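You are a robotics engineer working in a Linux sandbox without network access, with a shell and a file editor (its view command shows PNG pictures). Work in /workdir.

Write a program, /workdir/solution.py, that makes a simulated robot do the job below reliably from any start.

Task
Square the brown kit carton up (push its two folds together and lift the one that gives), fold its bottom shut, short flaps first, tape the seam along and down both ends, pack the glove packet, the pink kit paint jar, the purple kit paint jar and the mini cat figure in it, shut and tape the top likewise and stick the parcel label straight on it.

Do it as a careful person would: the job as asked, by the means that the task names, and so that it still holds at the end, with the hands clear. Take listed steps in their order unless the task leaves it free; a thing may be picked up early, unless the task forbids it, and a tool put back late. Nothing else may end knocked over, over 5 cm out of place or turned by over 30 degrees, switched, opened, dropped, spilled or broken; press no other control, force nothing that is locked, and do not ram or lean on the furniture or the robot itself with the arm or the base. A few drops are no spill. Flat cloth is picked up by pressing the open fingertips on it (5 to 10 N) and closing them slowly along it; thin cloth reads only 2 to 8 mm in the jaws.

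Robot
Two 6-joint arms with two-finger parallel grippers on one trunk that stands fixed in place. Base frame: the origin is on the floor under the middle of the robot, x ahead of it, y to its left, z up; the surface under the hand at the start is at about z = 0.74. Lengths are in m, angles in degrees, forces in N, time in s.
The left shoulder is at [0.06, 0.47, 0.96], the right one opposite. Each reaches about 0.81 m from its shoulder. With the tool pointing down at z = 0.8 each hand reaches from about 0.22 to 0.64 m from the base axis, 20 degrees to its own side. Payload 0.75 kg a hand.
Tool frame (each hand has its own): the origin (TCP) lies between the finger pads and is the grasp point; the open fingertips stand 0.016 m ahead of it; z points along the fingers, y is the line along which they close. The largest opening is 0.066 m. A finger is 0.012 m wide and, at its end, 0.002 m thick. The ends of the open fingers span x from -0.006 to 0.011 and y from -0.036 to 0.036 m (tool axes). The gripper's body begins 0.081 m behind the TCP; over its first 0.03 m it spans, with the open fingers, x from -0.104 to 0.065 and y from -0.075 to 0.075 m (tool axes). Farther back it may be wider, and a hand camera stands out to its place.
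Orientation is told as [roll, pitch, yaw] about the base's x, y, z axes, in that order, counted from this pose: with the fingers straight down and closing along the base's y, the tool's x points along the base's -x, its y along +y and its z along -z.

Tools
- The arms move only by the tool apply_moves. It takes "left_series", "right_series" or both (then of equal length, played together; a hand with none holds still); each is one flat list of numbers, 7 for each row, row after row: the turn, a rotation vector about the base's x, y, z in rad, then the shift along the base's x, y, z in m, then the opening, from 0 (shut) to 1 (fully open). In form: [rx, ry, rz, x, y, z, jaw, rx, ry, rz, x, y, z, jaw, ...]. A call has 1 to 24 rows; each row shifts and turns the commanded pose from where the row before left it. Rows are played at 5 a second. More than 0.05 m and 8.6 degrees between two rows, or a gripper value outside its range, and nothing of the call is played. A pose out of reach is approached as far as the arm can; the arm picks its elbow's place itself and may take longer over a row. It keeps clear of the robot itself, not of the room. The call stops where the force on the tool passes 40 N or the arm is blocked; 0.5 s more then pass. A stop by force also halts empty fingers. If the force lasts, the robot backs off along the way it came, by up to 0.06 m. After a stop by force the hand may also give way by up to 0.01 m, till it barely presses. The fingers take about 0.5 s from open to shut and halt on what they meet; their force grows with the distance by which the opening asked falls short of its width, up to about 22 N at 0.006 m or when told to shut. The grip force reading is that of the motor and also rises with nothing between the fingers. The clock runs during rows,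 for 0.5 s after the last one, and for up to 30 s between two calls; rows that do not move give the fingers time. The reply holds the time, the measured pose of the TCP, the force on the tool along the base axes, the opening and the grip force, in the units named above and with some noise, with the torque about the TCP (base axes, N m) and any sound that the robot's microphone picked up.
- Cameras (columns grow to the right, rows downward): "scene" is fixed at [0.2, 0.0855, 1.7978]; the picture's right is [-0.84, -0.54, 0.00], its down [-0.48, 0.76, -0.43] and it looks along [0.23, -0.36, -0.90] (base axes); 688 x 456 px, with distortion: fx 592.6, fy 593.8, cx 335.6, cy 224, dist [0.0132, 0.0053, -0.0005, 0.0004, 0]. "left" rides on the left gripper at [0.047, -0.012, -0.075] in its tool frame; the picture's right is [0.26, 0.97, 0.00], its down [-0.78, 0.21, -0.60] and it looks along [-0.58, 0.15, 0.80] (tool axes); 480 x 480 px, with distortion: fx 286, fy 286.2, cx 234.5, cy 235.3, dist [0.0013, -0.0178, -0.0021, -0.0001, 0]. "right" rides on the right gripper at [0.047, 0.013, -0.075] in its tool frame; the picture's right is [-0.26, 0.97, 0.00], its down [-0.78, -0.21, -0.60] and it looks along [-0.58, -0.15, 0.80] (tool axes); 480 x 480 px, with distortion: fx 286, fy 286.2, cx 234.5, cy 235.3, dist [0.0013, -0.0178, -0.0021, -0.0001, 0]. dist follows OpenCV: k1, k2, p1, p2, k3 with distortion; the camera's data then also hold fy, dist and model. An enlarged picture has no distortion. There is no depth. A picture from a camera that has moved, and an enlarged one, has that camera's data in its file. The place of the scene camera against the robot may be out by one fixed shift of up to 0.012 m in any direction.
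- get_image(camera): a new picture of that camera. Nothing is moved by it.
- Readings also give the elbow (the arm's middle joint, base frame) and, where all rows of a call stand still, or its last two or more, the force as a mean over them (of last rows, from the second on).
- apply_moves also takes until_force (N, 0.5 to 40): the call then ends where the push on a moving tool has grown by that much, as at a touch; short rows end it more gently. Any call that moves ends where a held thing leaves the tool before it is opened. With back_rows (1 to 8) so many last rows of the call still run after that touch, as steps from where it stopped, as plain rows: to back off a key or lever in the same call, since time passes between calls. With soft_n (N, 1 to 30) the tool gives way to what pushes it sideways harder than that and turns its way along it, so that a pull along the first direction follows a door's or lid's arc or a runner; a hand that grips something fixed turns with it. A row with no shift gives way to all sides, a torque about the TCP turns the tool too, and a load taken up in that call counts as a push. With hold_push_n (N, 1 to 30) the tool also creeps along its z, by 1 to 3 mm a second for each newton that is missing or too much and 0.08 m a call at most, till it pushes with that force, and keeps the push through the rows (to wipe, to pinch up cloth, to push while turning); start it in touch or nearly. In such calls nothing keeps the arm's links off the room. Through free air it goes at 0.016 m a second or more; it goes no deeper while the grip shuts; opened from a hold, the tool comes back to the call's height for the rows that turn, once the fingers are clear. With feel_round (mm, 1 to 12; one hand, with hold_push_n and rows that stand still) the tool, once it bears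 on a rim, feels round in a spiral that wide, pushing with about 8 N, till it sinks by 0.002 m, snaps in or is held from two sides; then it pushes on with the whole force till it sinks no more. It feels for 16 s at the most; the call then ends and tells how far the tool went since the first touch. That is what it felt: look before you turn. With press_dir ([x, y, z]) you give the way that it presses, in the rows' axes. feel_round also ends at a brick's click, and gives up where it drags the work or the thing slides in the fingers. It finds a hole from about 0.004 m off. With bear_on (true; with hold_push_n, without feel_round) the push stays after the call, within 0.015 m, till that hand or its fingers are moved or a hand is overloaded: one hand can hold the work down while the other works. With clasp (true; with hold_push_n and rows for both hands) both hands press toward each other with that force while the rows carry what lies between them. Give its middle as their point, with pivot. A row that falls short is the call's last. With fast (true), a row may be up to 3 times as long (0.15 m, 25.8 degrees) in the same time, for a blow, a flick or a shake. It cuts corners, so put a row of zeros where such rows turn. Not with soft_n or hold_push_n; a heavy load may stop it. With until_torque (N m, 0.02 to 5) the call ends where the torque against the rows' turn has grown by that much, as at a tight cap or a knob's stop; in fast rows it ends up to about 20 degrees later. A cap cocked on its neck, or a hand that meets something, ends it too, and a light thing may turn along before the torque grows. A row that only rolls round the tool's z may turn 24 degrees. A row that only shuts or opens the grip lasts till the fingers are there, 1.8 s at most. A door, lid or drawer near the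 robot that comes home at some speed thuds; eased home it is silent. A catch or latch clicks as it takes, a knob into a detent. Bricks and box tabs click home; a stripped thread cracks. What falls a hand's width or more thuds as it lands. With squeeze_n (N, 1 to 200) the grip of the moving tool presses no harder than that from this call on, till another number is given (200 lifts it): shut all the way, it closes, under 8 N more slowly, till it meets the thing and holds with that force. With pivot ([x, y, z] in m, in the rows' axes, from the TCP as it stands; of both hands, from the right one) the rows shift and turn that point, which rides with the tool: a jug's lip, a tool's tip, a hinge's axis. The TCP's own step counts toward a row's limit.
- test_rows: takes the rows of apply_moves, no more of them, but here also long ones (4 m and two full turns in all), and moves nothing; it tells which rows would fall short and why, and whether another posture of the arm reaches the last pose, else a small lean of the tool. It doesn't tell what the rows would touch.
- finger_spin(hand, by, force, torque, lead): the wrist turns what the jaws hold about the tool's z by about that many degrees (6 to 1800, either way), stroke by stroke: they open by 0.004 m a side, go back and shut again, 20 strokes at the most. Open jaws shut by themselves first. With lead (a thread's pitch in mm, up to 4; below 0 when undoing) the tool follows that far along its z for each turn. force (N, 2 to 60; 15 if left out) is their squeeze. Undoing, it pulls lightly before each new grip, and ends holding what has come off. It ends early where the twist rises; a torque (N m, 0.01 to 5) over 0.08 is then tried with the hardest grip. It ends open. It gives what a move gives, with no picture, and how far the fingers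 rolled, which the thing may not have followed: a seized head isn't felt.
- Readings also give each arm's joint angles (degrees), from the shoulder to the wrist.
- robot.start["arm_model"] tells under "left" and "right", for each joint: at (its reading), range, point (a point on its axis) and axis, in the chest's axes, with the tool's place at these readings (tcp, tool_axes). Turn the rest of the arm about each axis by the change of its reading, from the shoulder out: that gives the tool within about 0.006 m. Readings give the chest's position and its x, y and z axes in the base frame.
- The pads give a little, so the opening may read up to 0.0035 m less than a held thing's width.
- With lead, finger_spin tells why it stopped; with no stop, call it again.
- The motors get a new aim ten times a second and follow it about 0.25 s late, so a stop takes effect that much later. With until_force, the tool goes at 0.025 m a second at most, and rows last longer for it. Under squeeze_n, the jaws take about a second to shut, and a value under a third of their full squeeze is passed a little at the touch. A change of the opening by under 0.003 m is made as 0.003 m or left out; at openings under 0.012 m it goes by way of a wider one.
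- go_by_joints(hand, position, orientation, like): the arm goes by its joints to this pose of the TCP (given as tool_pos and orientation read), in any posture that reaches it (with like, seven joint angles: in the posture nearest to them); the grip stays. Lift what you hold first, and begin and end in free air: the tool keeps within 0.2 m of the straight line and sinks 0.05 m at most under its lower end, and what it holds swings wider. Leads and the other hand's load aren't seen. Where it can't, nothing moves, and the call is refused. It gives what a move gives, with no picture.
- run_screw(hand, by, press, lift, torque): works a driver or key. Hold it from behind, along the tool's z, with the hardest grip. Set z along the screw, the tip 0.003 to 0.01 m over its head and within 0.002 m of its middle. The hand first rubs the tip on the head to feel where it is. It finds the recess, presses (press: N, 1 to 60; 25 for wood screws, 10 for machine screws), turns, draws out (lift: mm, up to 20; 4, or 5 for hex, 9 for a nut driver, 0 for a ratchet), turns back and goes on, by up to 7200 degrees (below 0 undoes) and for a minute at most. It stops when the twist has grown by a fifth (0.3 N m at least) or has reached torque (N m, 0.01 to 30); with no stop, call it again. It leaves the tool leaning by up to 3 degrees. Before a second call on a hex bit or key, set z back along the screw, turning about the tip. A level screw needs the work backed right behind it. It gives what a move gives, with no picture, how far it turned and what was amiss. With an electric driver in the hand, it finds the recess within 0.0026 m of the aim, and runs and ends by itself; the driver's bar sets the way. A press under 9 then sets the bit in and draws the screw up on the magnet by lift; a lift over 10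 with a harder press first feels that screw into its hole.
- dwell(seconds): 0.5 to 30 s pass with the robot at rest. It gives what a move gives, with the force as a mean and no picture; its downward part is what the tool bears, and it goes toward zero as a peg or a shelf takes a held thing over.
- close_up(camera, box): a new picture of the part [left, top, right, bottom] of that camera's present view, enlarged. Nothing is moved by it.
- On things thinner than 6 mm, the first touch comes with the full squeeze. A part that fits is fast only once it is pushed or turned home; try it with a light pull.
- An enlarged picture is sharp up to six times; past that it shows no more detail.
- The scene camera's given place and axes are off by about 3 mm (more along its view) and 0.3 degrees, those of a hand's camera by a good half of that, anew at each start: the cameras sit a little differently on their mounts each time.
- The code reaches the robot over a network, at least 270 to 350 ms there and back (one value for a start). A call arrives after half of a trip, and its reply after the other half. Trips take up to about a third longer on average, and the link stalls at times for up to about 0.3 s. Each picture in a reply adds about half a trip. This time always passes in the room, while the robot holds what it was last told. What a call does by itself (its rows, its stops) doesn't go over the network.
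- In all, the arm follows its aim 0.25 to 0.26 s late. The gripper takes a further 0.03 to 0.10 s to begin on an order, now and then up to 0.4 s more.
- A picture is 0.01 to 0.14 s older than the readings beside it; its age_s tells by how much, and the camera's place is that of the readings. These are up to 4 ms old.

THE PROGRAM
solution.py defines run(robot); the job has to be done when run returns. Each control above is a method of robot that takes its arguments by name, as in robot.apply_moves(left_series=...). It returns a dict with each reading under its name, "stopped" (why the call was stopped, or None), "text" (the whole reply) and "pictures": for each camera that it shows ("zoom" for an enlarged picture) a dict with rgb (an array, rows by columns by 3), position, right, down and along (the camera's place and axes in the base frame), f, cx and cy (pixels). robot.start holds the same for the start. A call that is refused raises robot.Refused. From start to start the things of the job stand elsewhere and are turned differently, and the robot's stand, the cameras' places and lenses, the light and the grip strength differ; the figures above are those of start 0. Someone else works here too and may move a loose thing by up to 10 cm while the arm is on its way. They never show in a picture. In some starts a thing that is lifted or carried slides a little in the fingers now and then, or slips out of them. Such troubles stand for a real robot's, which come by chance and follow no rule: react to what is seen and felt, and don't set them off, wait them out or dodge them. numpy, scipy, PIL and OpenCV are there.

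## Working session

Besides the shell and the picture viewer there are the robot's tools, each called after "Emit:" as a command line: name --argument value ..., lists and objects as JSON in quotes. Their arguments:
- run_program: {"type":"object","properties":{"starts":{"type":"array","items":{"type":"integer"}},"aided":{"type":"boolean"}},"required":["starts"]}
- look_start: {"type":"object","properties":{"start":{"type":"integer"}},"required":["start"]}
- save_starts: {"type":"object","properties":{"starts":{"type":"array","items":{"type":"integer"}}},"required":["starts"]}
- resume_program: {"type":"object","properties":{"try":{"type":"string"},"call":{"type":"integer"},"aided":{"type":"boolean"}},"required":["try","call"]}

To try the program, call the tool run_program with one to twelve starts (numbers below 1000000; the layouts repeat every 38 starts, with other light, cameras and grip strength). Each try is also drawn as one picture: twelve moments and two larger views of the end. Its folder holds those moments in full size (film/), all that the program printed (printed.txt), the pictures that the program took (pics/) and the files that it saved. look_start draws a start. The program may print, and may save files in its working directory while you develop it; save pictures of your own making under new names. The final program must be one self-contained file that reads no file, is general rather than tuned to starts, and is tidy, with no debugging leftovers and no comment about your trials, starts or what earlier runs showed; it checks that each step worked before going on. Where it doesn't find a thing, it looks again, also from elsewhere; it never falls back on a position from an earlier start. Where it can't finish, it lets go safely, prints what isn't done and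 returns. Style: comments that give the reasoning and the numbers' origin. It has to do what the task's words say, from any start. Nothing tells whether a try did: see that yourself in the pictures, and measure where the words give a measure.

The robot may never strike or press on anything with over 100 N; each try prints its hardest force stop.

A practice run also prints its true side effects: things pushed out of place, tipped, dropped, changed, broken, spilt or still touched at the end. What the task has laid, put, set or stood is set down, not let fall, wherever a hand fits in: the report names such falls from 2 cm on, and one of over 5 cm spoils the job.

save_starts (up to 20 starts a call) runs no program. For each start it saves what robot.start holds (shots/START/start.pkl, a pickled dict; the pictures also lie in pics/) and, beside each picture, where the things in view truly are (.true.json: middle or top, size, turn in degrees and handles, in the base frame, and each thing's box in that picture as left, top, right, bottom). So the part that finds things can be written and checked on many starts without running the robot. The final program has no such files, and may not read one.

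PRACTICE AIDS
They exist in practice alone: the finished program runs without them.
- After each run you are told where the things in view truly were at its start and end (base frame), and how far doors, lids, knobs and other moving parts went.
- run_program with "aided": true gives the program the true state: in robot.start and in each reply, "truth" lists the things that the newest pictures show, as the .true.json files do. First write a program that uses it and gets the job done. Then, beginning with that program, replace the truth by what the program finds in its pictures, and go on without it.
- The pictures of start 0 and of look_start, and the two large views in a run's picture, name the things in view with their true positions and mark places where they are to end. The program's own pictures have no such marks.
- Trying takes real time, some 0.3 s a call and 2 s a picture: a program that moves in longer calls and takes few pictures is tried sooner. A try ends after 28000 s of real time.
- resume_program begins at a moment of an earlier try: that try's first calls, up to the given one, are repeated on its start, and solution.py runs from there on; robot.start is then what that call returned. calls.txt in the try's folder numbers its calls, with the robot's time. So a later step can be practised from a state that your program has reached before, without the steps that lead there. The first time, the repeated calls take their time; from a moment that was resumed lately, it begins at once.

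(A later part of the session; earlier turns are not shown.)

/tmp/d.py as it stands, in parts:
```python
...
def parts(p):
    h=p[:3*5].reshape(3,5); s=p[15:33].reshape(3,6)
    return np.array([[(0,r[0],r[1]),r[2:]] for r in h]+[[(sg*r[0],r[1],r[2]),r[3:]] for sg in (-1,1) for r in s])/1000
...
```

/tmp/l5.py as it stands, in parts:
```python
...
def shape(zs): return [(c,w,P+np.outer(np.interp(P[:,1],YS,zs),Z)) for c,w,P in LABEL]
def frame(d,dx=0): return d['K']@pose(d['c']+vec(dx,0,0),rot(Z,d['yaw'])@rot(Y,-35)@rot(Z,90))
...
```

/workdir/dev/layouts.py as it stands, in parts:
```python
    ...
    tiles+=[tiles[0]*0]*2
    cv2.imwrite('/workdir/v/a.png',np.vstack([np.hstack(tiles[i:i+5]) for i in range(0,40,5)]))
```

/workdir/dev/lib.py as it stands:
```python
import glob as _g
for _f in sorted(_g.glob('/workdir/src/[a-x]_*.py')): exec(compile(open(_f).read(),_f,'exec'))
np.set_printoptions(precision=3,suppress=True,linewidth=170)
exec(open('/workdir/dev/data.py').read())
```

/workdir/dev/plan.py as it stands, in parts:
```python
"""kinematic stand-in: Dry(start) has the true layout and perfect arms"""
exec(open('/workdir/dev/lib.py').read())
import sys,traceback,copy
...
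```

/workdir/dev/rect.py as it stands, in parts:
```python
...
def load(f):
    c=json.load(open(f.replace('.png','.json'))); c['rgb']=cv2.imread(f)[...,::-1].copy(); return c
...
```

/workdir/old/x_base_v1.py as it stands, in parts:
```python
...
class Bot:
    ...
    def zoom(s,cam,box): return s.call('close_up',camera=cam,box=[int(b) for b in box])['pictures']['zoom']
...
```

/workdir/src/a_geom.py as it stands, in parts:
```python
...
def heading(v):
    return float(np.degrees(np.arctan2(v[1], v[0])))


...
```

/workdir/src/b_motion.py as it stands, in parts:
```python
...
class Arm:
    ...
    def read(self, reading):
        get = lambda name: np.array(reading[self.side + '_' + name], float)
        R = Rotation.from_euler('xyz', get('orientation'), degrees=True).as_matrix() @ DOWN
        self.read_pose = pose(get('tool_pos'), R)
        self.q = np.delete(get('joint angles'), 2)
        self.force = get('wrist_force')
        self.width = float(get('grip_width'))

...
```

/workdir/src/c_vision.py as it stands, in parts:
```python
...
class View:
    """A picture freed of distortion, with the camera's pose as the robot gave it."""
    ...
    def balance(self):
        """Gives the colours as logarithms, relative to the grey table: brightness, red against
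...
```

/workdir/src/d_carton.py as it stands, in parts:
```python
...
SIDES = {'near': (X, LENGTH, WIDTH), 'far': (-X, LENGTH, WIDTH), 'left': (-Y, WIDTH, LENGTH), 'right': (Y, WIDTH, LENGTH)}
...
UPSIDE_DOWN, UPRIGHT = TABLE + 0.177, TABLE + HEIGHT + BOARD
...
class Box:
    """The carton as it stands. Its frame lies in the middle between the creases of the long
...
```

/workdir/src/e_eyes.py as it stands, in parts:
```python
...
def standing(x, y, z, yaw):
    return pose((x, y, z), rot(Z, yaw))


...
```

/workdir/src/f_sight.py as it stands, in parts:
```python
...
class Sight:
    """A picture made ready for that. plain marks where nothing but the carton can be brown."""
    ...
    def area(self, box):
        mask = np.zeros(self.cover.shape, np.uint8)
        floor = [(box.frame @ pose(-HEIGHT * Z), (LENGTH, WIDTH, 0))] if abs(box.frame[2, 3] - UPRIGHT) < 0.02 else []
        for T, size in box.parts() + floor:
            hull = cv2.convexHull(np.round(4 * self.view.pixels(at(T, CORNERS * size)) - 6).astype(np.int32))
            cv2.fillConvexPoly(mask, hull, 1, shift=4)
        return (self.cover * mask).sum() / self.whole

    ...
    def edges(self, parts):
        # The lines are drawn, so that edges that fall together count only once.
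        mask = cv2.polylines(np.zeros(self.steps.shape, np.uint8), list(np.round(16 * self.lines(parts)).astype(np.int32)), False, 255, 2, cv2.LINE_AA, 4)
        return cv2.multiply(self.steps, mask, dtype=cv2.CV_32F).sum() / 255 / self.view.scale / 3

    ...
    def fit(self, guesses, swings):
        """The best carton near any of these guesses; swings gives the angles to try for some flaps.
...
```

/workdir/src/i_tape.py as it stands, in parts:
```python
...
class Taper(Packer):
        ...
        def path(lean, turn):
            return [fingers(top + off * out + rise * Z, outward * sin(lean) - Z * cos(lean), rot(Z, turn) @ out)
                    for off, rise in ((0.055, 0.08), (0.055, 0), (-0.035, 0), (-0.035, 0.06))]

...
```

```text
truly, at the start (base frame, m): glove packet middle [0.354, 0.099, 0.753], turned 71.0 degrees; brown kit carton inside top [0.45, -0.22, 0.818], turned -112.0 degrees; kit paint jar middle [0.335, -0.077, 0.765], turned -112.0 degrees; kit paint jar middle [0.38, 0.191, 0.765], turned -3.0 degrees; mini cat figure middle [0.491, 0.069, 0.778], turned 104.0 degrees; parcel label middle [0.483, 0.2, 0.815], turned -108.0 degrees; brown kit carton back bottom flap middle [0.354, -0.343, 0.751], turned to 0.0 degrees (shut 90.0, open 0.0); brown kit carton front bottom flap middle [0.409, -0.204, 0.742], turned to 0.0 degrees (shut 90.0, open 0.0); brown kit carton left bottom flap middle [0.426, -0.173, 0.748], turned to 0.0 degrees (shut 90.0, open 0.0); brown kit carton back wall middle [0.437, -0.376, 0.751], turned to 178.0 degrees (shut 90.0, open 0.0); brown kit carton left wall middle [0.505, -0.204, 0.748], turned to 2.0 degrees (shut 90.0, open 0.0); brown kit carton back top flap middle [0.52, -0.409, 0.751], turned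 to 0.0 degrees (shut 90.0, open 0.0); brown kit carton front top flap middle [0.575, -0.269, 0.742], turned to 0.0 degrees (shut 90.0, open 0.0); brown kit carton left top flap middle [0.584, -0.235, 0.748], turned to 0.0 degrees (shut 90.0, open 0.0); label feeder middle [0.507, 0.192, 0.777], turned -108.0 degrees
truly, at the end (base frame, m): brown kit carton middle [0.289, -0.157, 0.792], turned 117.0 degrees; mini cat figure middle [0.363, -0.121, 0.782], turned 118.0 degrees; parcel label middle [0.388, -0.107, 0.845], turned -153.0 degrees; brown kit carton left top flap middle [0.39, -0.186, 0.838], turned to 91.1 degrees (shut 90.0, open 0.0); brown kit carton left wall middle [0.409, -0.219, 0.792], turned to 88.7 degrees (shut 90.0, open 0.0); brown kit carton front top flap middle [0.323, -0.139, 0.843], turned to 90.3 degrees (shut 90.0, open 0.0); label feeder middle [0.507, 0.192, 0.777], turned -108.0 degrees; brown kit carton right wall middle [0.305, -0.021, 0.792], turned to 88.7 degrees (shut 90.0, open 0.0); brown kit carton right top flap middle [0.324, -0.054, 0.839], turned to 90.6 degrees (shut 90.0, open 0.0); brown kit carton back top flap middle [0.39, -0.101, 0.843], turned to 90.3 degrees (shut 90.0, open 0.0); brown kit carton back wall middle [0.424, -0.083, 0.792], turned to 91.3 degrees (shut 90.0, open 0.0); red tape gun middle [0.562, -0.612, 0.769], turned 5.0 degrees
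truly, parts that move: brown kit carton back bottom flap turns from 90 (shut) to 0 (open) degrees: 0 at the start, -10.3 to 90.4 on the way, 90 at the end; brown kit carton front bottom flap turns from 90 (shut) to 0 (open) degrees: 0 at the start, -1.6 to 90.4 on the way, 90 at the end; brown kit carton left bottom flap turns from 90 (shut) to 0 (open) degrees: 0 at the start, -0.4 to 148.9 on the way, 89.7 at the end; brown kit carton back wall turns from 90 (shut) to 0 (open) degrees: 178 at the start, 45 to 178 on the way, 91.3 at the end; brown kit carton left wall turns from 90 (shut) to 0 (open) degrees: 2 at the start, 2 to 135 on the way, 88.7 at the end; brown kit carton back top flap turns from 90 (shut) to 0 (open) degrees: 0 at the start, -99.1 to 90.4 on the way, 90.3 at the end; brown kit carton front top flap turns from 90 (shut) to 0 (open) degrees: 0 at the start, -102.2 to 90.4 on the way, 90.3 at the end; brown kit carton left top flap turns from 90 (shut) to 0 (open) degrees: 0 at the start, -2.1 to 151.7 on the way, 91.1 at the end
Stopped: the carton is not to be seen as it should stand. Not done: sticking the label on straight, putting back what was moved aside.

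start 230: the program ran to its end; ended at 1815 s after 991 calls; force stops 0; side effects: none; picture: runs/123_start230/film.png
truly, at the start (base frame, m): brown kit carton middle [0.441, -0.138, 0.742], turned -67.0 degrees; glove packet middle [0.371, 0.073, 0.753], turned -167.0 degrees; brown kit carton inside top [0.4, -0.155, 0.818], turned -67.0 degrees; kit paint jar middle [0.451, 0.357, 0.765], turned 67.0 degrees; kit paint jar middle [0.526, 0.165, 0.765], turned 108.0 degrees; mini cat figure middle [0.541, 0.087, 0.778], turned 166.0 degrees; parcel label middle [0.653, 0.187, 0.815], turned -104.0 degrees; brown kit carton left bottom flap middle [0.349, -0.139, 0.748], turned to 0.0 degrees (shut 90.0, open 0.0); brown kit carton front bottom flap middle [0.359, -0.173, 0.742], turned to 0.0 degrees (shut 90.0, open 0.0); brown kit carton left wall middle [0.427, -0.106, 0.748], turned to 2.0 degrees (shut 90.0, open 0.0); brown kit carton back bottom flap middle [0.418, -0.311, 0.751], turned to 0.0 degrees (shut 90.0, open 0.0); brown kit carton left top flap middle [0.505, -0.072, 0.748], turned to 0.0 degrees (shut 90.0, open 0.0); brown kit carton front top flap middle [0.523, -0.103, 0.742], turned to 0.0 degrees (shut 90.0, open 0.0); brown kit carton back wall middle [0.5, -0.276, 0.751], turned to 178.0 degrees (shut 90.0, open 0.0); brown kit carton back top flap middle [0.582, -0.241, 0.751], turned to 0.0 degrees (shut 90.0, open 0.0); label feeder middle [0.678, 0.18, 0.777], turned -104.0 degrees
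truly, at the end (base frame, m): brown kit carton middle [0.31, -0.167, 0.792], turned 125.0 degrees; mini cat figure middle [0.378, -0.125, 0.782], turned 127.0 degrees; parcel label middle [0.398, -0.105, 0.845], turned -145.0 degrees; brown kit carton left top flap middle [0.412, -0.182, 0.837], turned to 93.2 degrees (shut 90.0, open 0.0); brown kit carton front top flap middle [0.341, -0.145, 0.843], turned to 90.3 degrees (shut 90.0, open 0.0); brown kit carton left wall middle [0.436, -0.212, 0.792], turned to 87.5 degrees (shut 90.0, open 0.0); red tape gun middle [0.487, -0.544, 0.769], turned 11.0 degrees; brown kit carton right wall middle [0.307, -0.029, 0.792], turned to 87.5 degrees (shut 90.0, open 0.0); brown kit carton right top flap middle [0.33, -0.059, 0.839], turned to 90.2 degrees (shut 90.0, open 0.0); brown kit carton back top flap middle [0.401, -0.096, 0.843], turned to 90.3 degrees (shut 90.0, open 0.0); brown kit carton back wall middle [0.432, -0.074, 0.792], turned to 92.5 degrees (shut 90.0, open 0.0)
truly, parts that move: brown kit carton left bottom flap turns from 90 (shut) to 0 (open) degrees: 0 at the start, 0 to 151.9 on the way, 89.7 at the end; brown kit carton front bottom flap turns from 90 (shut) to 0 (open) degrees: 0 at the start, -1.7 to 90.4 on the way, 90 at the end; brown kit carton left wall turns from 90 (shut) to 0 (open) degrees: 2 at the start, 2 to 135 on the way, 87.5 at the end; brown kit carton back bottom flap turns from 90 (shut) to 0 (open) degrees: 0 at the start, -7.8 to 90.4 on the way, 90 at the end; brown kit carton left top flap turns from 90 (shut) to 0 (open) degrees: 0 at the start, -0.5 to 155.5 on the way, 93.2 at the end; brown kit carton front top flap turns from 90 (shut) to 0 (open) degrees: 0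 at the start, -102.3 to 90.4 on the way, 90.3 at the end; brown kit carton back wall turns from 90 (shut) to 0 (open) degrees: 178 at the start, 45 to 178 on the way, 92.5 at the end; brown kit carton back top flap turns from 90 (shut) to 0 (open) degrees: 0 at the start, -98.9 to 90.4 on the way, 90.3 at the end
The carton is packed, taped and labelled.

start 231: the program ran to its end; ended at 1942 s after 1043 calls; force stops 0; side effects: none; picture: runs/123_start231/film.png
truly, at the start (base frame, m): brown kit carton middle [0.443, -0.247, 0.742], turned -85.0 degrees; glove packet middle [0.301, -0.063, 0.753], turned -104.0 degrees; brown kit carton inside top [0.398, -0.251, 0.818], turned -85.0 degrees; kit paint jar middle [0.382, -0.05, 0.765], turned 103.0 degrees; kit paint jar middle [0.455, 0.175, 0.765], turned -64.0 degrees; mini cat figure middle [0.351, 0.068, 0.778], turned -15.0 degrees; parcel label middle [0.515, -0.009, 0.815], turned -78.0 degrees; brown kit carton back wall middle [0.457, -0.396, 0.751], turned to 178.0 degrees (shut 90.0, open 0.0); brown kit carton back bottom flap middle [0.368, -0.405, 0.751], turned to 0.0 degrees (shut 90.0, open 0.0); brown kit carton back top flap middle [0.545, -0.388, 0.751], turned to 0.0 degrees (shut 90.0, open 0.0); label feeder middle [0.541, -0.004, 0.777], turned -78.0 degrees; brown kit carton front bottom flap middle [0.354, -0.255, 0.742], turned to 0.0 degrees (shut 90.0, open 0.0); brown kit carton left wall middle [0.439, -0.212, 0.748], turned to 2.0 degrees (shut 90.0, open 0.0); brown kit carton left bottom flap middle [0.355, -0.22, 0.748], turned to 0.0 degrees (shut 90.0, open 0.0); brown kit carton front top flap middle [0.531, -0.239, 0.742], turned to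 0.0 degrees (shut 90.0, open 0.0); brown kit carton left top flap middle [0.524, -0.204, 0.748], turned to 0.0 degrees (shut 90.0, open 0.0)
truly, at the end (base frame, m): brown kit carton middle [0.289, -0.157, 0.792], turned 121.0 degrees; mini cat figure middle [0.357, -0.117, 0.782], turned 122.0 degrees; parcel label middle [0.381, -0.098, 0.845], turned -149.0 degrees; brown kit carton left top flap middle [0.39, -0.179, 0.836], turned to 95.4 degrees (shut 90.0, open 0.0); brown kit carton front top flap middle [0.322, -0.137, 0.843], turned to 90.3 degrees (shut 90.0, open 0.0); brown kit carton left wall middle [0.41, -0.211, 0.792], turned to 87.4 degrees (shut 90.0, open 0.0); brown kit carton right wall middle [0.296, -0.018, 0.792], turned to 87.4 degrees (shut 90.0, open 0.0); brown kit carton right top flap middle [0.317, -0.051, 0.839], turned to 90.3 degrees (shut 90.0, open 0.0); brown kit carton back top flap middle [0.385, -0.092, 0.843], turned to 90.3 degrees (shut 90.0, open 0.0); brown kit carton back wall middle [0.418, -0.073, 0.792], turned to 92.6 degrees (shut 90.0, open 0.0)
truly, parts that move: brown kit carton back wall turns from 90 (shut) to 0 (open) degrees: 178 at the start, 45 to 178 on the way, 92.6 at the end; brown kit carton back bottom flap turns from 90 (shut) to 0 (open) degrees: 0 at the start, -6.8 to 90.4 on the way, 90 at the end; brown kit carton back top flap turns from 90 (shut) to 0 (open) degrees: 0 at the start, -100.2 to 90.3 on the way, 90.3 at the end; brown kit carton front bottom flap turns from 90 (shut) to 0 (open) degrees: 0 at the start, -0.7 to 90.4 on the way, 90 at the end; brown kit carton left wall turns from 90 (shut) to 0 (open) degrees: 2 at the start, 2 to 135 on the way, 87.4 at the end; brown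 kit carton left bottom flap turns from 90 (shut) to 0 (open) degrees: 0 at the start, 0 to 154.3 on the way, 90 at the end; brown kit carton front top flap turns from 90 (shut) to 0 (open) degrees: 0 at the start, -101 to 90.4 on the way, 90.3 at the end; brown kit carton left top flap turns from 90 (shut) to 0 (open) degrees: 0 at the start, -1 to 157.7 on the way, 95.4 at the end
The carton is packed, taped and labelled.
```

```bash
cd /workdir; ls runs/123_start220; ls runs/123_start220/pics | sed -n '1,4p;$p'; ls runs/123_start220/pics | wc -l; head -c 900 runs/123_start220/calls.txt; tail -5 runs/123_start220/calls.txt | cut -c1-200; cat runs/123_start220/pics/$(ls runs/123_start220/pics | grep json | tail -1); ls runs/123_start220/pics | grep png | tr '\n' ' '
```

```text
calls.txt
film
film.png
pics
printed.txt
solution.py
000_left.json
000_left.png
000_right.json
000_right.png
336_zoom.png
218
1 2.1 s go_by_joints
2 3.8 s go_by_joints
3 4.1 s get_image
4 4.5 s close_up
5 5.0 s close_up
6 6.7 s apply_moves
7 7.1 s get_image
8 9.9 s apply_moves
9 10.2 s get_image
10 12.3 s apply_moves
11 12.6 s get_image
12 15.4 s apply_moves
13 15.7 s get_image
14 21.6 s apply_moves
15 24.0 s apply_moves
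16 24.3 s get_image
17 29.1 s apply_moves
18 29.5 s get_image
19 31.8 s apply_moves
20 33.4 s apply_moves
21 33.8 s get_image
22 38.2 s apply_moves
23 38.5 s get_image
24 43.7 s apply_moves
25 44.0 s get_image
26 49.9 s apply_moves
27 51.7 s apply_moves
28 52.1 s get_image
29 58.0 s apply_moves
30 60.6 s apply_moves
31 61.0 s get_image
32 65.7 s apply_moves
33 66.0 s get_image
34 69.0 s apply_moves
35 90.3 s apply_moves
36 91.5 s apply_moves
37 91.8 s get_image
38 93.8 s apply_moves
39 95.3 s apply_moves
40 96.3 s apply_moves
41 97.3 s apply_moves
42 100.2 s apply_moves
43 101.6 s apply_moves
4290 609.3 s get_image
291 612.3 s apply_moves
292 613.4 s close_up
293 615.1 s close_up
294 616.9 s close_up
{"position": [-0.1442, -1.0437, 1.6765], "right": [0.7713, -0.6365, 0.0], "down": [-0.4208, -0.5098, -0.7504], "along": [0.4776, 0.5787, -0.661], "f": 2254.8, "cx": 640.4, "cy": 459.4, "age_s": 0.069}000_left.png 000_right.png 000_scene.png 003_scene.png 004_zoom.png 005_zoom.png 007_left.png 010_left.png 012_left.png 015_left.png 019_left.png 022_left.png 025_right.png 028_right.png 031_right.png 035_right.png 039_right.png 042_right.png 047_left.png 072_left.png 097_right.png 123_left.png 125_zoom.png 127_left.png 130_left.png 132_left.png 134_left.png 137_scene.png 138_zoom.png 139_zoom.png 141_left.png 143_left.png 145_left.png 147_left.png 151_left.png 154_left.png 157_right.png 159_right.png 162_right.png 165_right.png 169_right.png 171_right.png 173_zoom.png 176_left.png 178_left.png 180_left.png 182_zoom.png 185_left.png 187_left.png 189_left.png 191_left.png 194_zoom.png 196_left.png 198_left.png 201_left.png 203_left.png 210_left.png 212_zoom.png 214_right.png 216_right.png 218_right.png 221_right.png 226_left.png 242_zoom.png 246_zoom.png 247_scene.png 248_zoom.png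 249_zoom.png 251_left.png 253_left.png 255_left.png 257_left.png 260_left.png 263_left.png 266_right.png 268_right.png 270_right.png 273_right.png 277_right.png 279_right.png 281_zoom.png 282_zoom.png 283_zoom.png 285_zoom.png 287_zoom.png 290_right.png 292_right.png 294_right.png 296_right.png 298_zoom.png 299_zoom.png 300_scene.png 301_zoom.png 302_zoom.png 304_left.png 306_left.png 308_left.png 310_left.png 313_left.png 315_left.png 319_right.png 321_right.png 323_right.png 326_right.png 329_right.png 332_right.png 334_zoom.png 335_zoom.png 336_zoom.png 
```

```bash
cd /workdir; cat > dev/pm.py <<'E'
import sys,glob,cv2,numpy as np
run,w,cols=sys.argv[1],int(sys.argv[2]),int(sys.argv[3]); ims=[]
for n in sys.argv[4:]:
    for f in sorted(glob.glob(f'/workdir/runs/{run}/pics/{n}*.png') or glob.glob(f'/workdir/runs/{run}/{n}*')):
        i=cv2.imread(f); i=cv2.resize(i,(w,int(i.shape[0]*w/i.shape[1])),interpolation=cv2.INTER_AREA); cv2.putText(i,f.split('/')[-1][:-4],(4,16),0,0.55,(0,255,255),2); ims.append(i)
rows=[]
for k in range(0,len(ims),cols):
    r=ims[k:k+cols]; R=np.zeros((max(i.shape[0] for i in r),cols*w,3),np.uint8)
    for j,i in enumerate(r): R[:i.shape[0],j*w:(j+1)*w]=i
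    rows.append(R)
cv2.imwrite('/workdir/v/a.png',np.vstack(rows))
E
python3 dev/pm.py 123_start220 460 3 003_ 005_ 242_ 246_ 247_ 336_
```

```text
(no output)
```

View /workdir/v/a.png

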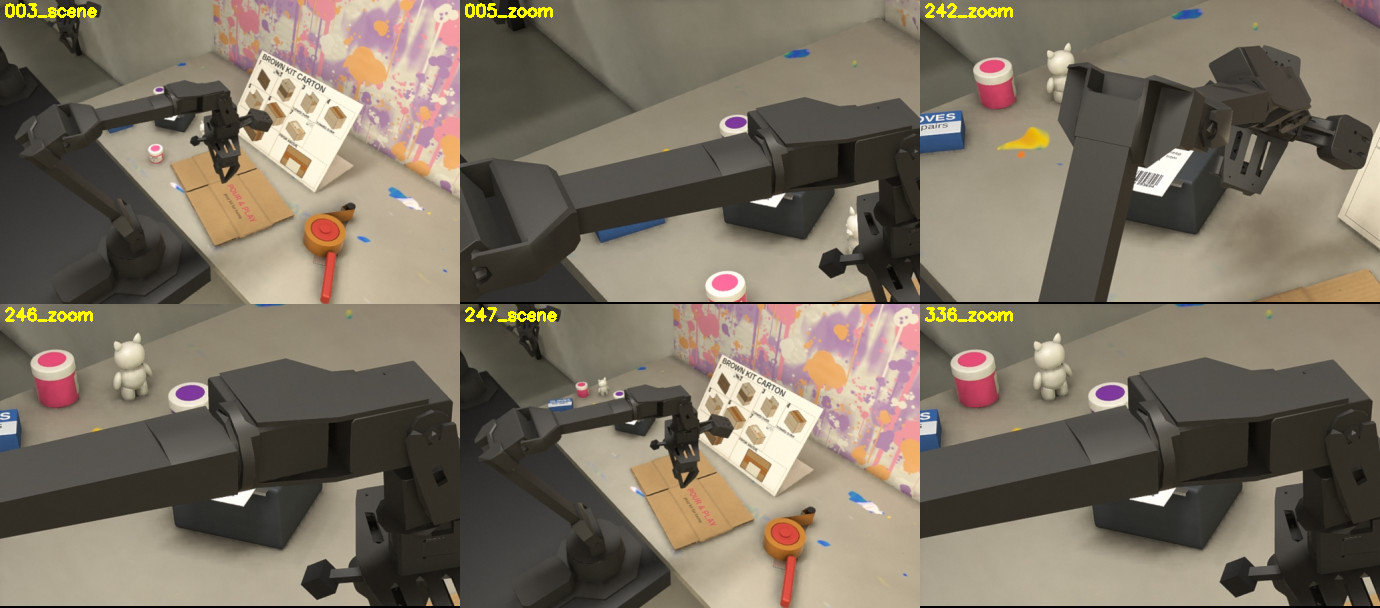

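```bash
cd /workdir; ls runs/123_start229/pics | grep png | tail -16 | tr '\n' ' '; echo; ls runs/123_start225/pics | grep png | tail -60 | tr '\n' ' '; python3 dev/pm.py 123_start229 460 3 $(ls runs/123_start229/pics | grep png | tail -9 | sed -n '1p;3p;4p;5p;6p;9p' | cut -d. -f1)
```

```text
605_left.png 627_left.png 651_left.png 683_zoom.png 739_zoom.png 794_zoom.png 798_right.png 810_zoom.png 875_zoom.png 893_zoom.png 907_zoom.png 913_right.png 923_zoom.png 989_zoom.png 991_zoom.png 999_zoom.png 
612_zoom.png 629_zoom.png 651_zoom.png 666_zoom.png 668_left.png 686_left.png 706_left.png 729_left.png 733_left.png 735_zoom.png 739_left.png 741_zoom.png 744_left.png 746_left.png 750_left.png 759_zoom.png 761_left.png 763_left.png 765_scene.png 766_zoom.png 767_zoom.png 769_left.png 771_left.png 773_left.png 775_left.png 778_left.png 780_left.png 783_right.png 785_right.png 787_right.png 790_right.png 793_right.png 795_right.png 797_zoom.png 802_left.png 804_zoom.png 807_left.png 809_zoom.png 811_left.png 813_left.png 819_left.png 830_zoom.png 832_left.png 834_left.png 837_scene.png 838_zoom.png 839_zoom.png 841_left.png 843_left.png 845_left.png 847_left.png 850_left.png 852_left.png 855_right.png 857_right.png 859_right.png 862_right.png 865_right.png 867_right.png 869_zoom.png 
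```

View /workdir/v/a.png

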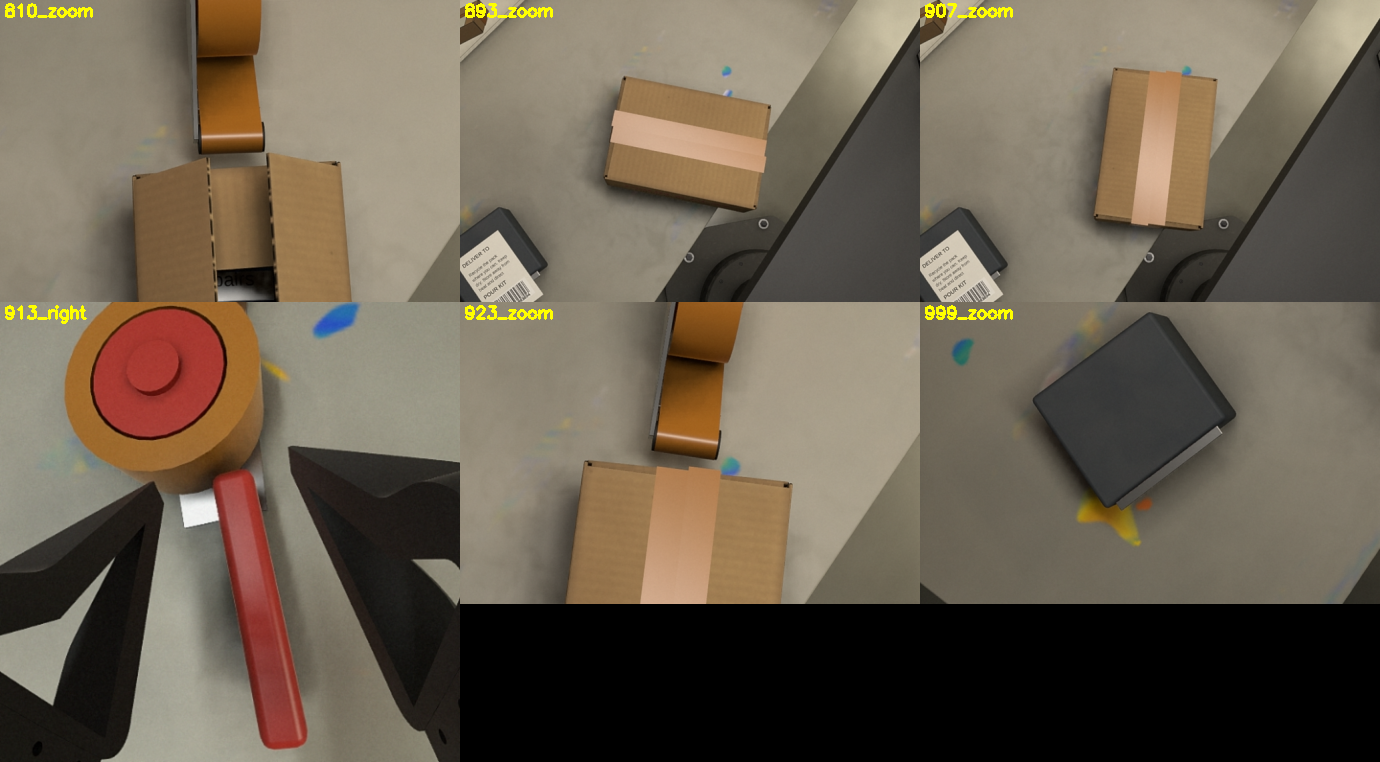

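```bash
cd /workdir; ls runs/123_start229/pics | grep png | sort -n | tail -8 | tr '\n' ' '; python3 dev/pm.py 123_start229 600 2 $(ls runs/123_start229/pics | grep png | sort -n | tail -6 | sed -n '2p;3p' | cut -d. -f1)
cat > /tmp/m1.py <<'E'
exec(open('/workdir/dev/lib.py').read())
def pic(run,name):
    f=f'/workdir/runs/{run}/pics/{name}'; p=json.load(open(f+'.json')); p['rgb']=cv2.imread(f+'.png')[...,::-1].copy(); return p
names=sorted((os.path.basename(f)[:-4] for f in glob.glob('/workdir/runs/123_start229/pics/*zoom.png')),key=lambda n:int(n.split('_')[0]))
for n in ['907_zoom','989_zoom']+names[-5:]:
    v=View(pic('123_start229',n)); v.T=v.given; v.balance()
    S=Sight(v,np.ones_like(v.free)); box=Box(standing(0.357,-0.12,UPRIGHT,117)); box.flaps.update(dict.fromkeys(SIDES,90))
    b=S.fit([box],{}); print(n,b.frame[:3,3],heading(b.frame[:3,0]),b.skew,S.area(b),S.edges(b.parts()),v.scale)
E
python3 /tmp/m1.py
```

```text
999_zoom.png 1001_zoom.png 1004_zoom.png 1020_zoom.png 1021_zoom.png 1022_zoom.png 1023_zoom.png 1024_zoom.png 907_zoom [ 0.36  -0.126  0.845] 117.75 -1.5 0.57453185 0.9698706825878061 781.6735227526387
989_zoom [ 0.36  -0.127  0.845] 117.5 -1.5 0.58296525 0.9735900981361677 781.9126885423641
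1020_zoom [ 0.36  -0.128  0.845] 117.62499999999999 -1.3 0.23428454 1.0174723218846775 785.1812876686118
1021_zoom [ 0.36  -0.128  0.845] 117.99999999999999 -1.0 0.12502603 1.1094933329189025 538.5216365317772
1022_zoom [ 0.36  -0.128  0.845] 117.92500000000001 -1.0 0.07346294 1.0916957787053223 435.36145923020507
1023_zoom [ 0.36  -0.128  0.845] 118.125 -1.0 0.0550214 1.0806336867292636 402.8349118275455
1024_zoom [ 0.36  -0.128  0.845] 117.55000000000001 -1.5 0.053792514 1.0858885986473072 402.8349118275455
```

View /workdir/v/a.png

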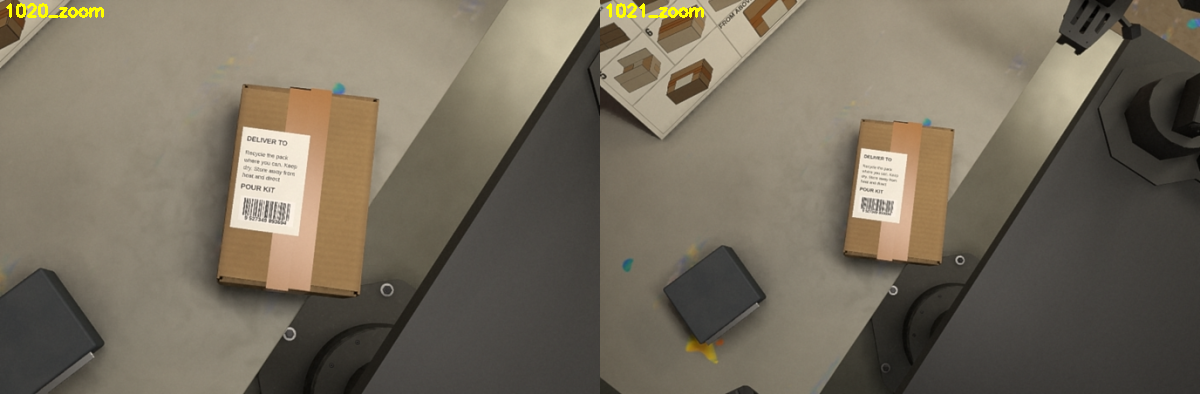

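```bash
cd /workdir; python3 dev/pm.py 123_start225 340 4 729_ 733_ 735_ 739_ 741_ 750_ 759_ 767_ 797_ 802_ 819_ 830_; sed -n '690,730p' runs/123_start225/calls.txt | awk '{printf "%s:%s:%s ", $1,$2,substr($4,1,5)}'
```

```text
690:1220.0:apply 691:1221.0:apply 692:1221.3:get_i 693:1222.7:apply 694:1224.1:apply 695:1228.4:apply 696:1230.0:apply 697:1231.0:apply 698:1232.3:apply 699:1233.9:apply 700:1237.0:apply 701:1237.3:close 702:1240.5:apply 703:1240.8:get_i 704:1244.4:apply 705:1244.7:get_i 706:1247.3:apply 707:1251.0:get_i 708:1251.5:close 709:1252.0:close 710:1253.6:apply 711:1253.9:get_i 712:1256.7:apply 713:1257.0:get_i 714:1259.0:apply 715:1259.3:get_i 716:1262.2:apply 717:1262.5:get_i 718:1268.3:apply 719:1271.2:apply 720:1271.5:get_i 721:1276.3:apply 722:1276.6:get_i 723:1278.7:apply 724:1280.4:apply 725:1280.7:get_i 726:1285.1:apply 727:1285.4:get_i 728:1290.6:apply 729:1290.9:get_i 730:1296.8:apply 
```

View /workdir/v/a.png

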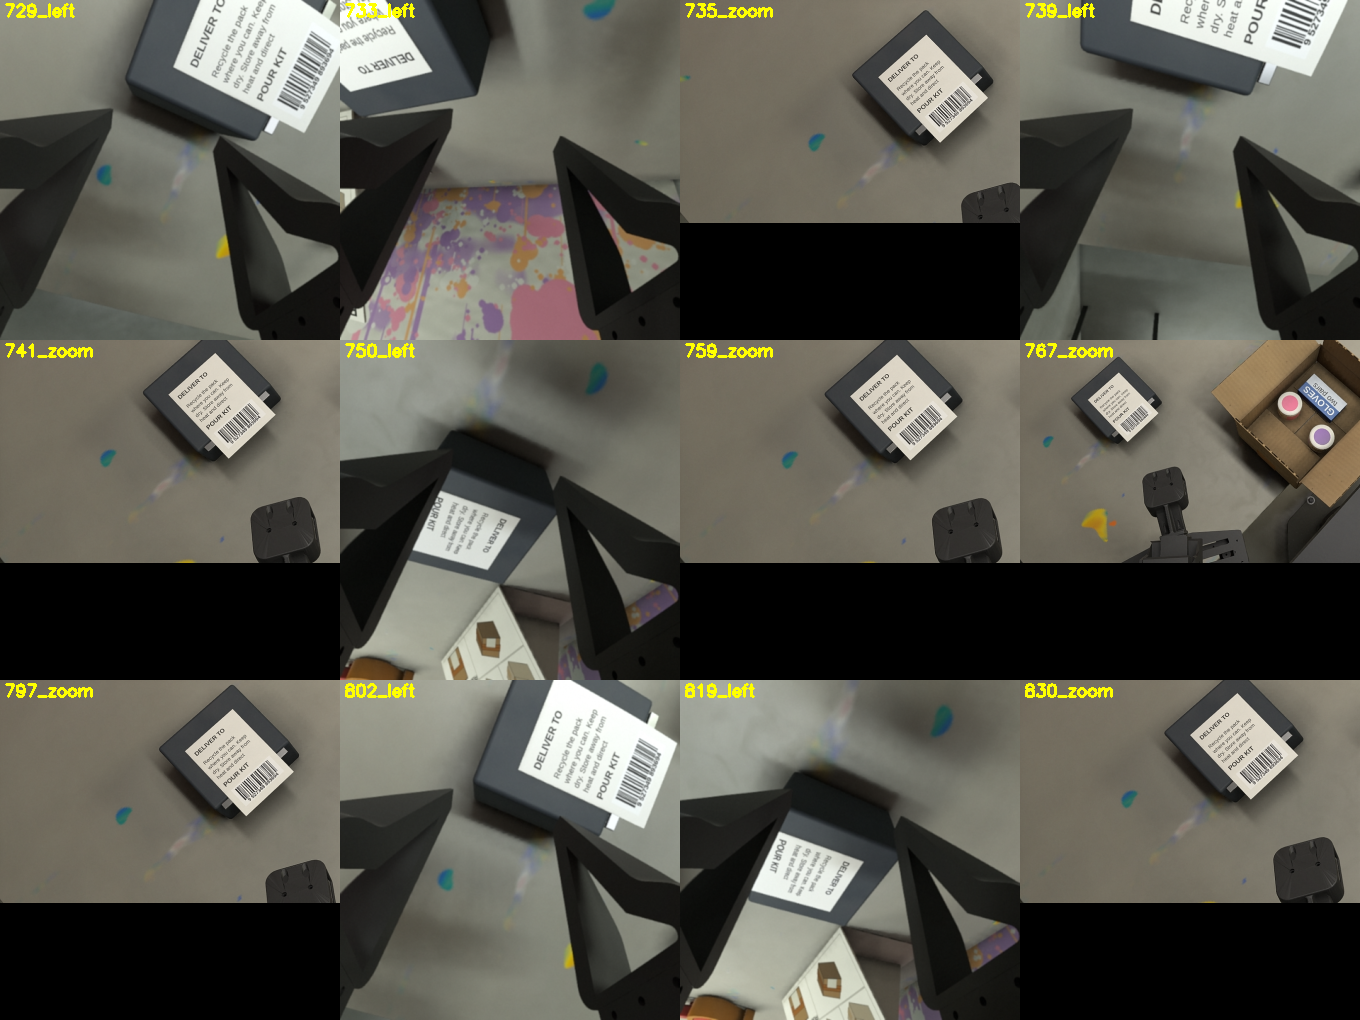

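Emit:
save_starts --starts '[220,225]'

```text
shots/220: start.pkl, pics/000_scene.true.json, pics/000_right.true.json, pics/000_left.true.json
shots/225: start.pkl, pics/000_scene.true.json, pics/000_right.true.json, pics/000_left.true.json
```

```bash
cd /workdir; sed -n '/^def plan(views/,$p' src/c_vision.py; sed -n '/^def tint/,/^def rectangle/p' src/c_vision.py
```

```text
def plan(views, colour, z):
    """That colour's share at each point of the grid, over all the views that see the point."""
    points = grid(z)
    looks = np.array([view.look_up(tint(view, colour), points) for view in views])
    return ((looks[:, 0] * looks[:, 1]).sum(0) / (looks[:, 1].sum(0) + 0.3)).astype(np.float32)


def search(views, pattern, height, yaws, allowed):
    """The pose, among the allowed points of the grid, at which the pattern shows best. Paint
    splashes and prints fall apart here, since the views agree only at a patch's true height."""
    plans = [plan(views, colour, height + points[:, 2].mean()) for colour, _, points in pattern]
    best = -np.inf, None
    for yaw in yaws:
        score = 0
        for shares, (_, weight, points) in zip(plans, pattern):
            cells = np.round((points @ rot(Z, yaw).T)[:, :2] / 0.004).astype(int)
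            half = np.abs(cells).max()
            kernel = np.zeros((2 * half + 1,) * 2, np.float32)
            np.add.at(kernel, tuple((cells + half).T), weight / len(points))
            score = score + cv2.filter2D(shares, -1, kernel, borderType=cv2.BORDER_CONSTANT)
        score = np.where(allowed, score, -9)
        if score.max() > best[0]:
            best = score.max(), pose(grid(height).reshape(-1, 3)[score.argmax()], rot(Z, yaw))
    return best[1]


def draw_figure(balls, points, sight):
    """A white figure made of ellipsoids (middle, half axes), as seen along lines through these
    points: its brightness against the table under light from above, and where it is."""
    local, way = (points[..., None, :] - balls[:, 0]) / balls[:, 1], sight / balls[:, 1]
    a, b, c = (way ** 2).sum(1), (local * way).sum(-1), (local ** 2).sum(-1) - 1
    root = b * b - a * c
    near = np.where(root > 0, (np.sqrt(np.abs(root)) - b) / a, -9)
    first = near.argmax(-1)
    hit = points + near.max(-1)[..., None] * sight
    normal = (hit - balls[first, 0]) / balls[first, 1] ** 2
    low, high = (balls[:, 0] - balls[:, 1]).min(0), (balls[:, 0] + balls[:, 1]).max(0)
    ground = points + sight * ((low[2] - points[..., 2:]) / sight[2])
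    shadow = np.exp(-((ground[..., :2] / np.maximum((high - low)[:2] / 2, 0.025)) ** 2).sum(-1))
    inside = near.max(-1) > -9
    light = 0.25 * normal[..., 2] / np.linalg.norm(normal, axis=-1) + 0.18 * hit[..., 2] / high[2] - 0.075  # fitted to close-ups
    return np.where(inside, light, -0.6 * shadow).astype(np.float32), inside


def detail(image):
    return cv2.GaussianBlur(image, (0, 0), 0.7) - cv2.GaussianBlur(image, (0, 0), 2.5)


def match_figure(views, balls, middle, yaws, span=0.016):
    """The pose near that middle at which a drawing of the figure correlates best with the views."""
    step, half = 0.00125, 40
    reach = half + int(span / step)
    x, y = np.mgrid[-reach:reach + 1, -reach:reach + 1] * step
    level = np.stack([x, y, 0 * x], -1)
    core = level[reach - half:reach + half + 1, reach - half:reach + half + 1]
    scores, weights = np.zeros((len(yaws), *np.subtract(x.shape, 2 * half))), []
    for view in views:
        sight = view.T[:3, 3] - middle
        light, free = view.look_up(view.light, middle + level)
        if unit(sight)[2] < 0.6 or free[reach - 24:reach + 25, reach - 24:reach + 25].mean() < 0.8:
            continue
        weight = min(view.K[0, 0] / norm(sight) / 1000, 1.5) ** 2
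        weights.append(weight)
        light = detail(light)
        for k, yaw in enumerate(yaws):
            drawing, inside = draw_figure(balls, core @ rot(Z, yaw), unit(sight) @ rot(Z, yaw))
            drawing = detail(drawing)
            mask = cv2.dilate(inside.astype(np.float32), np.ones((3, 3)), iterations=4)
            add = lambda image, kernel: cv2.matchTemplate(image * free, kernel * mask, cv2.TM_CCORR)
            floor = 0.0003 * mask.sum()  # the pictures' grain
            fit = add(light, drawing) / np.sqrt((add(light ** 2, 1) + floor) * (add(1, drawing ** 2) + floor))
            scores[k] += weight * (0.2 * fit + 0.8 * ndimage.maximum_filter(fit, 3))  # the views disagree by a millimetre or two
    k, i, j = np.unravel_index(scores.argmax(), scores.shape)
    trust = min(1, (len(weights) + 1) / (min(len(views), 3) + 1))  # a smudge may pass for the figure from one side
    return trust * scores.max() / (sum(weights) + 0.15), pose(middle + level[i + half, j + half], rot(Z, yaws[k]))


def tint(view, name):
    """How much each pixel is of that colour, from 0 to 1."""
    if name not in view.tints:
        light, red, blue = np.moveaxis(view.colours, -1, 0)
        strength = np.hypot(red, blue)
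        if name in ('light', 'white'):
            image = np.clip(0.6 + light if name == 'light' else light / 0.25, 0, 1) * np.clip(2 - strength / 0.2, 0, 1)
        elif name == 'dark':
            image = np.clip((-0.2 - light) / 0.5, 0, 1)
        elif name == 'relief':  # grey with shading, as opposed to the even table
            slope = np.hypot(*np.gradient(cv2.GaussianBlur(light, (0, 0), view.scale / 2000))) * view.scale / 1000
            image = cv2.GaussianBlur(np.clip(slope / 0.03 - 0.3, 0, 1) * (strength < 0.16) * view.free, (0, 0), view.scale / 200)
        else:
            hue, tolerance, full = HUES[name]
            off = wrap(np.degrees(np.arctan2(blue, red)) - hue) / tolerance
            image = np.clip((strength / full - 0.2) / 0.8, 0, 1) * np.exp(-off ** 4) * np.clip((light + 1.6) / 0.5, 0, 1)
        view.tints[name] = image.astype(np.float32)
    return view.tints[name]


# A pattern is a list of level patches: (colour, weight, points in the thing's frame).


def rectangle(x0, x1, y0, y1, z, step=0.003):
```

```bash
cd /workdir && ls && wc -l src/*.py && cat dev/ed.py && cat dev/final.py
```

```text
dev
exp
old
pics
runs
shots
solution.py
src
src_old
start0
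v
   279 src/a_geom.py
   298 src/b_motion.py
   283 src/c_vision.py
    88 src/d_carton.py
   308 src/e_eyes.py
   128 src/f_sight.py
   239 src/g_fold.py
   186 src/h_pack.py
   259 src/i_tape.py
   251 src/j_open.py
   286 src/k_job.py
   180 src/x_dev.py
  2785 total
def sub(f,a,b,n=1):
    s=open(f).read(); assert a in s,(f,a); open(f,'w').write(s.replace(a,b) if n==0 else s.replace(a,b,n))
def cut(f,a,b,new):
    s=open(f).read(); i=s.index(a); j=s.index(b,i) if b else len(s); open(f,'w').write(s[:i]+new+s[j:])
A,B,C,D,E,F,G,H,I,J,K,X_='src/a_geom.py src/b_motion.py src/c_vision.py src/d_carton.py src/e_eyes.py src/f_sight.py src/g_fold.py src/h_pack.py src/i_tape.py src/j_open.py src/k_job.py src/x_dev.py'.split()
import glob
head='''"""Makes up a flat carton, packs four things in it, tapes it and labels it.

The hands first survey the table, and the errors of the arms and cameras are fitted to the flat
carton's outline. The carton is squared up and stood on its top flaps. Its bottom is folded shut
and taped, both hands turn it over, and it is packed, shut, taped and labelled. Each step is
checked by a picture, the jaws' opening or the tape's sound, and is repeated if it has failed.

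The classes build on one another: Body moves the arms, Eyes and Watcher find the things and the
carton, Folder, Packer, Taper and Opener hold the skills, and Job puts them in order.
"""
'''
open('/workdir/solution.py','w').write(head+'\n\n\n'.join(open(f).read().strip('\n') for f in sorted(glob.glob('/workdir/src/[a-k]_*.py')))+'\n')
```

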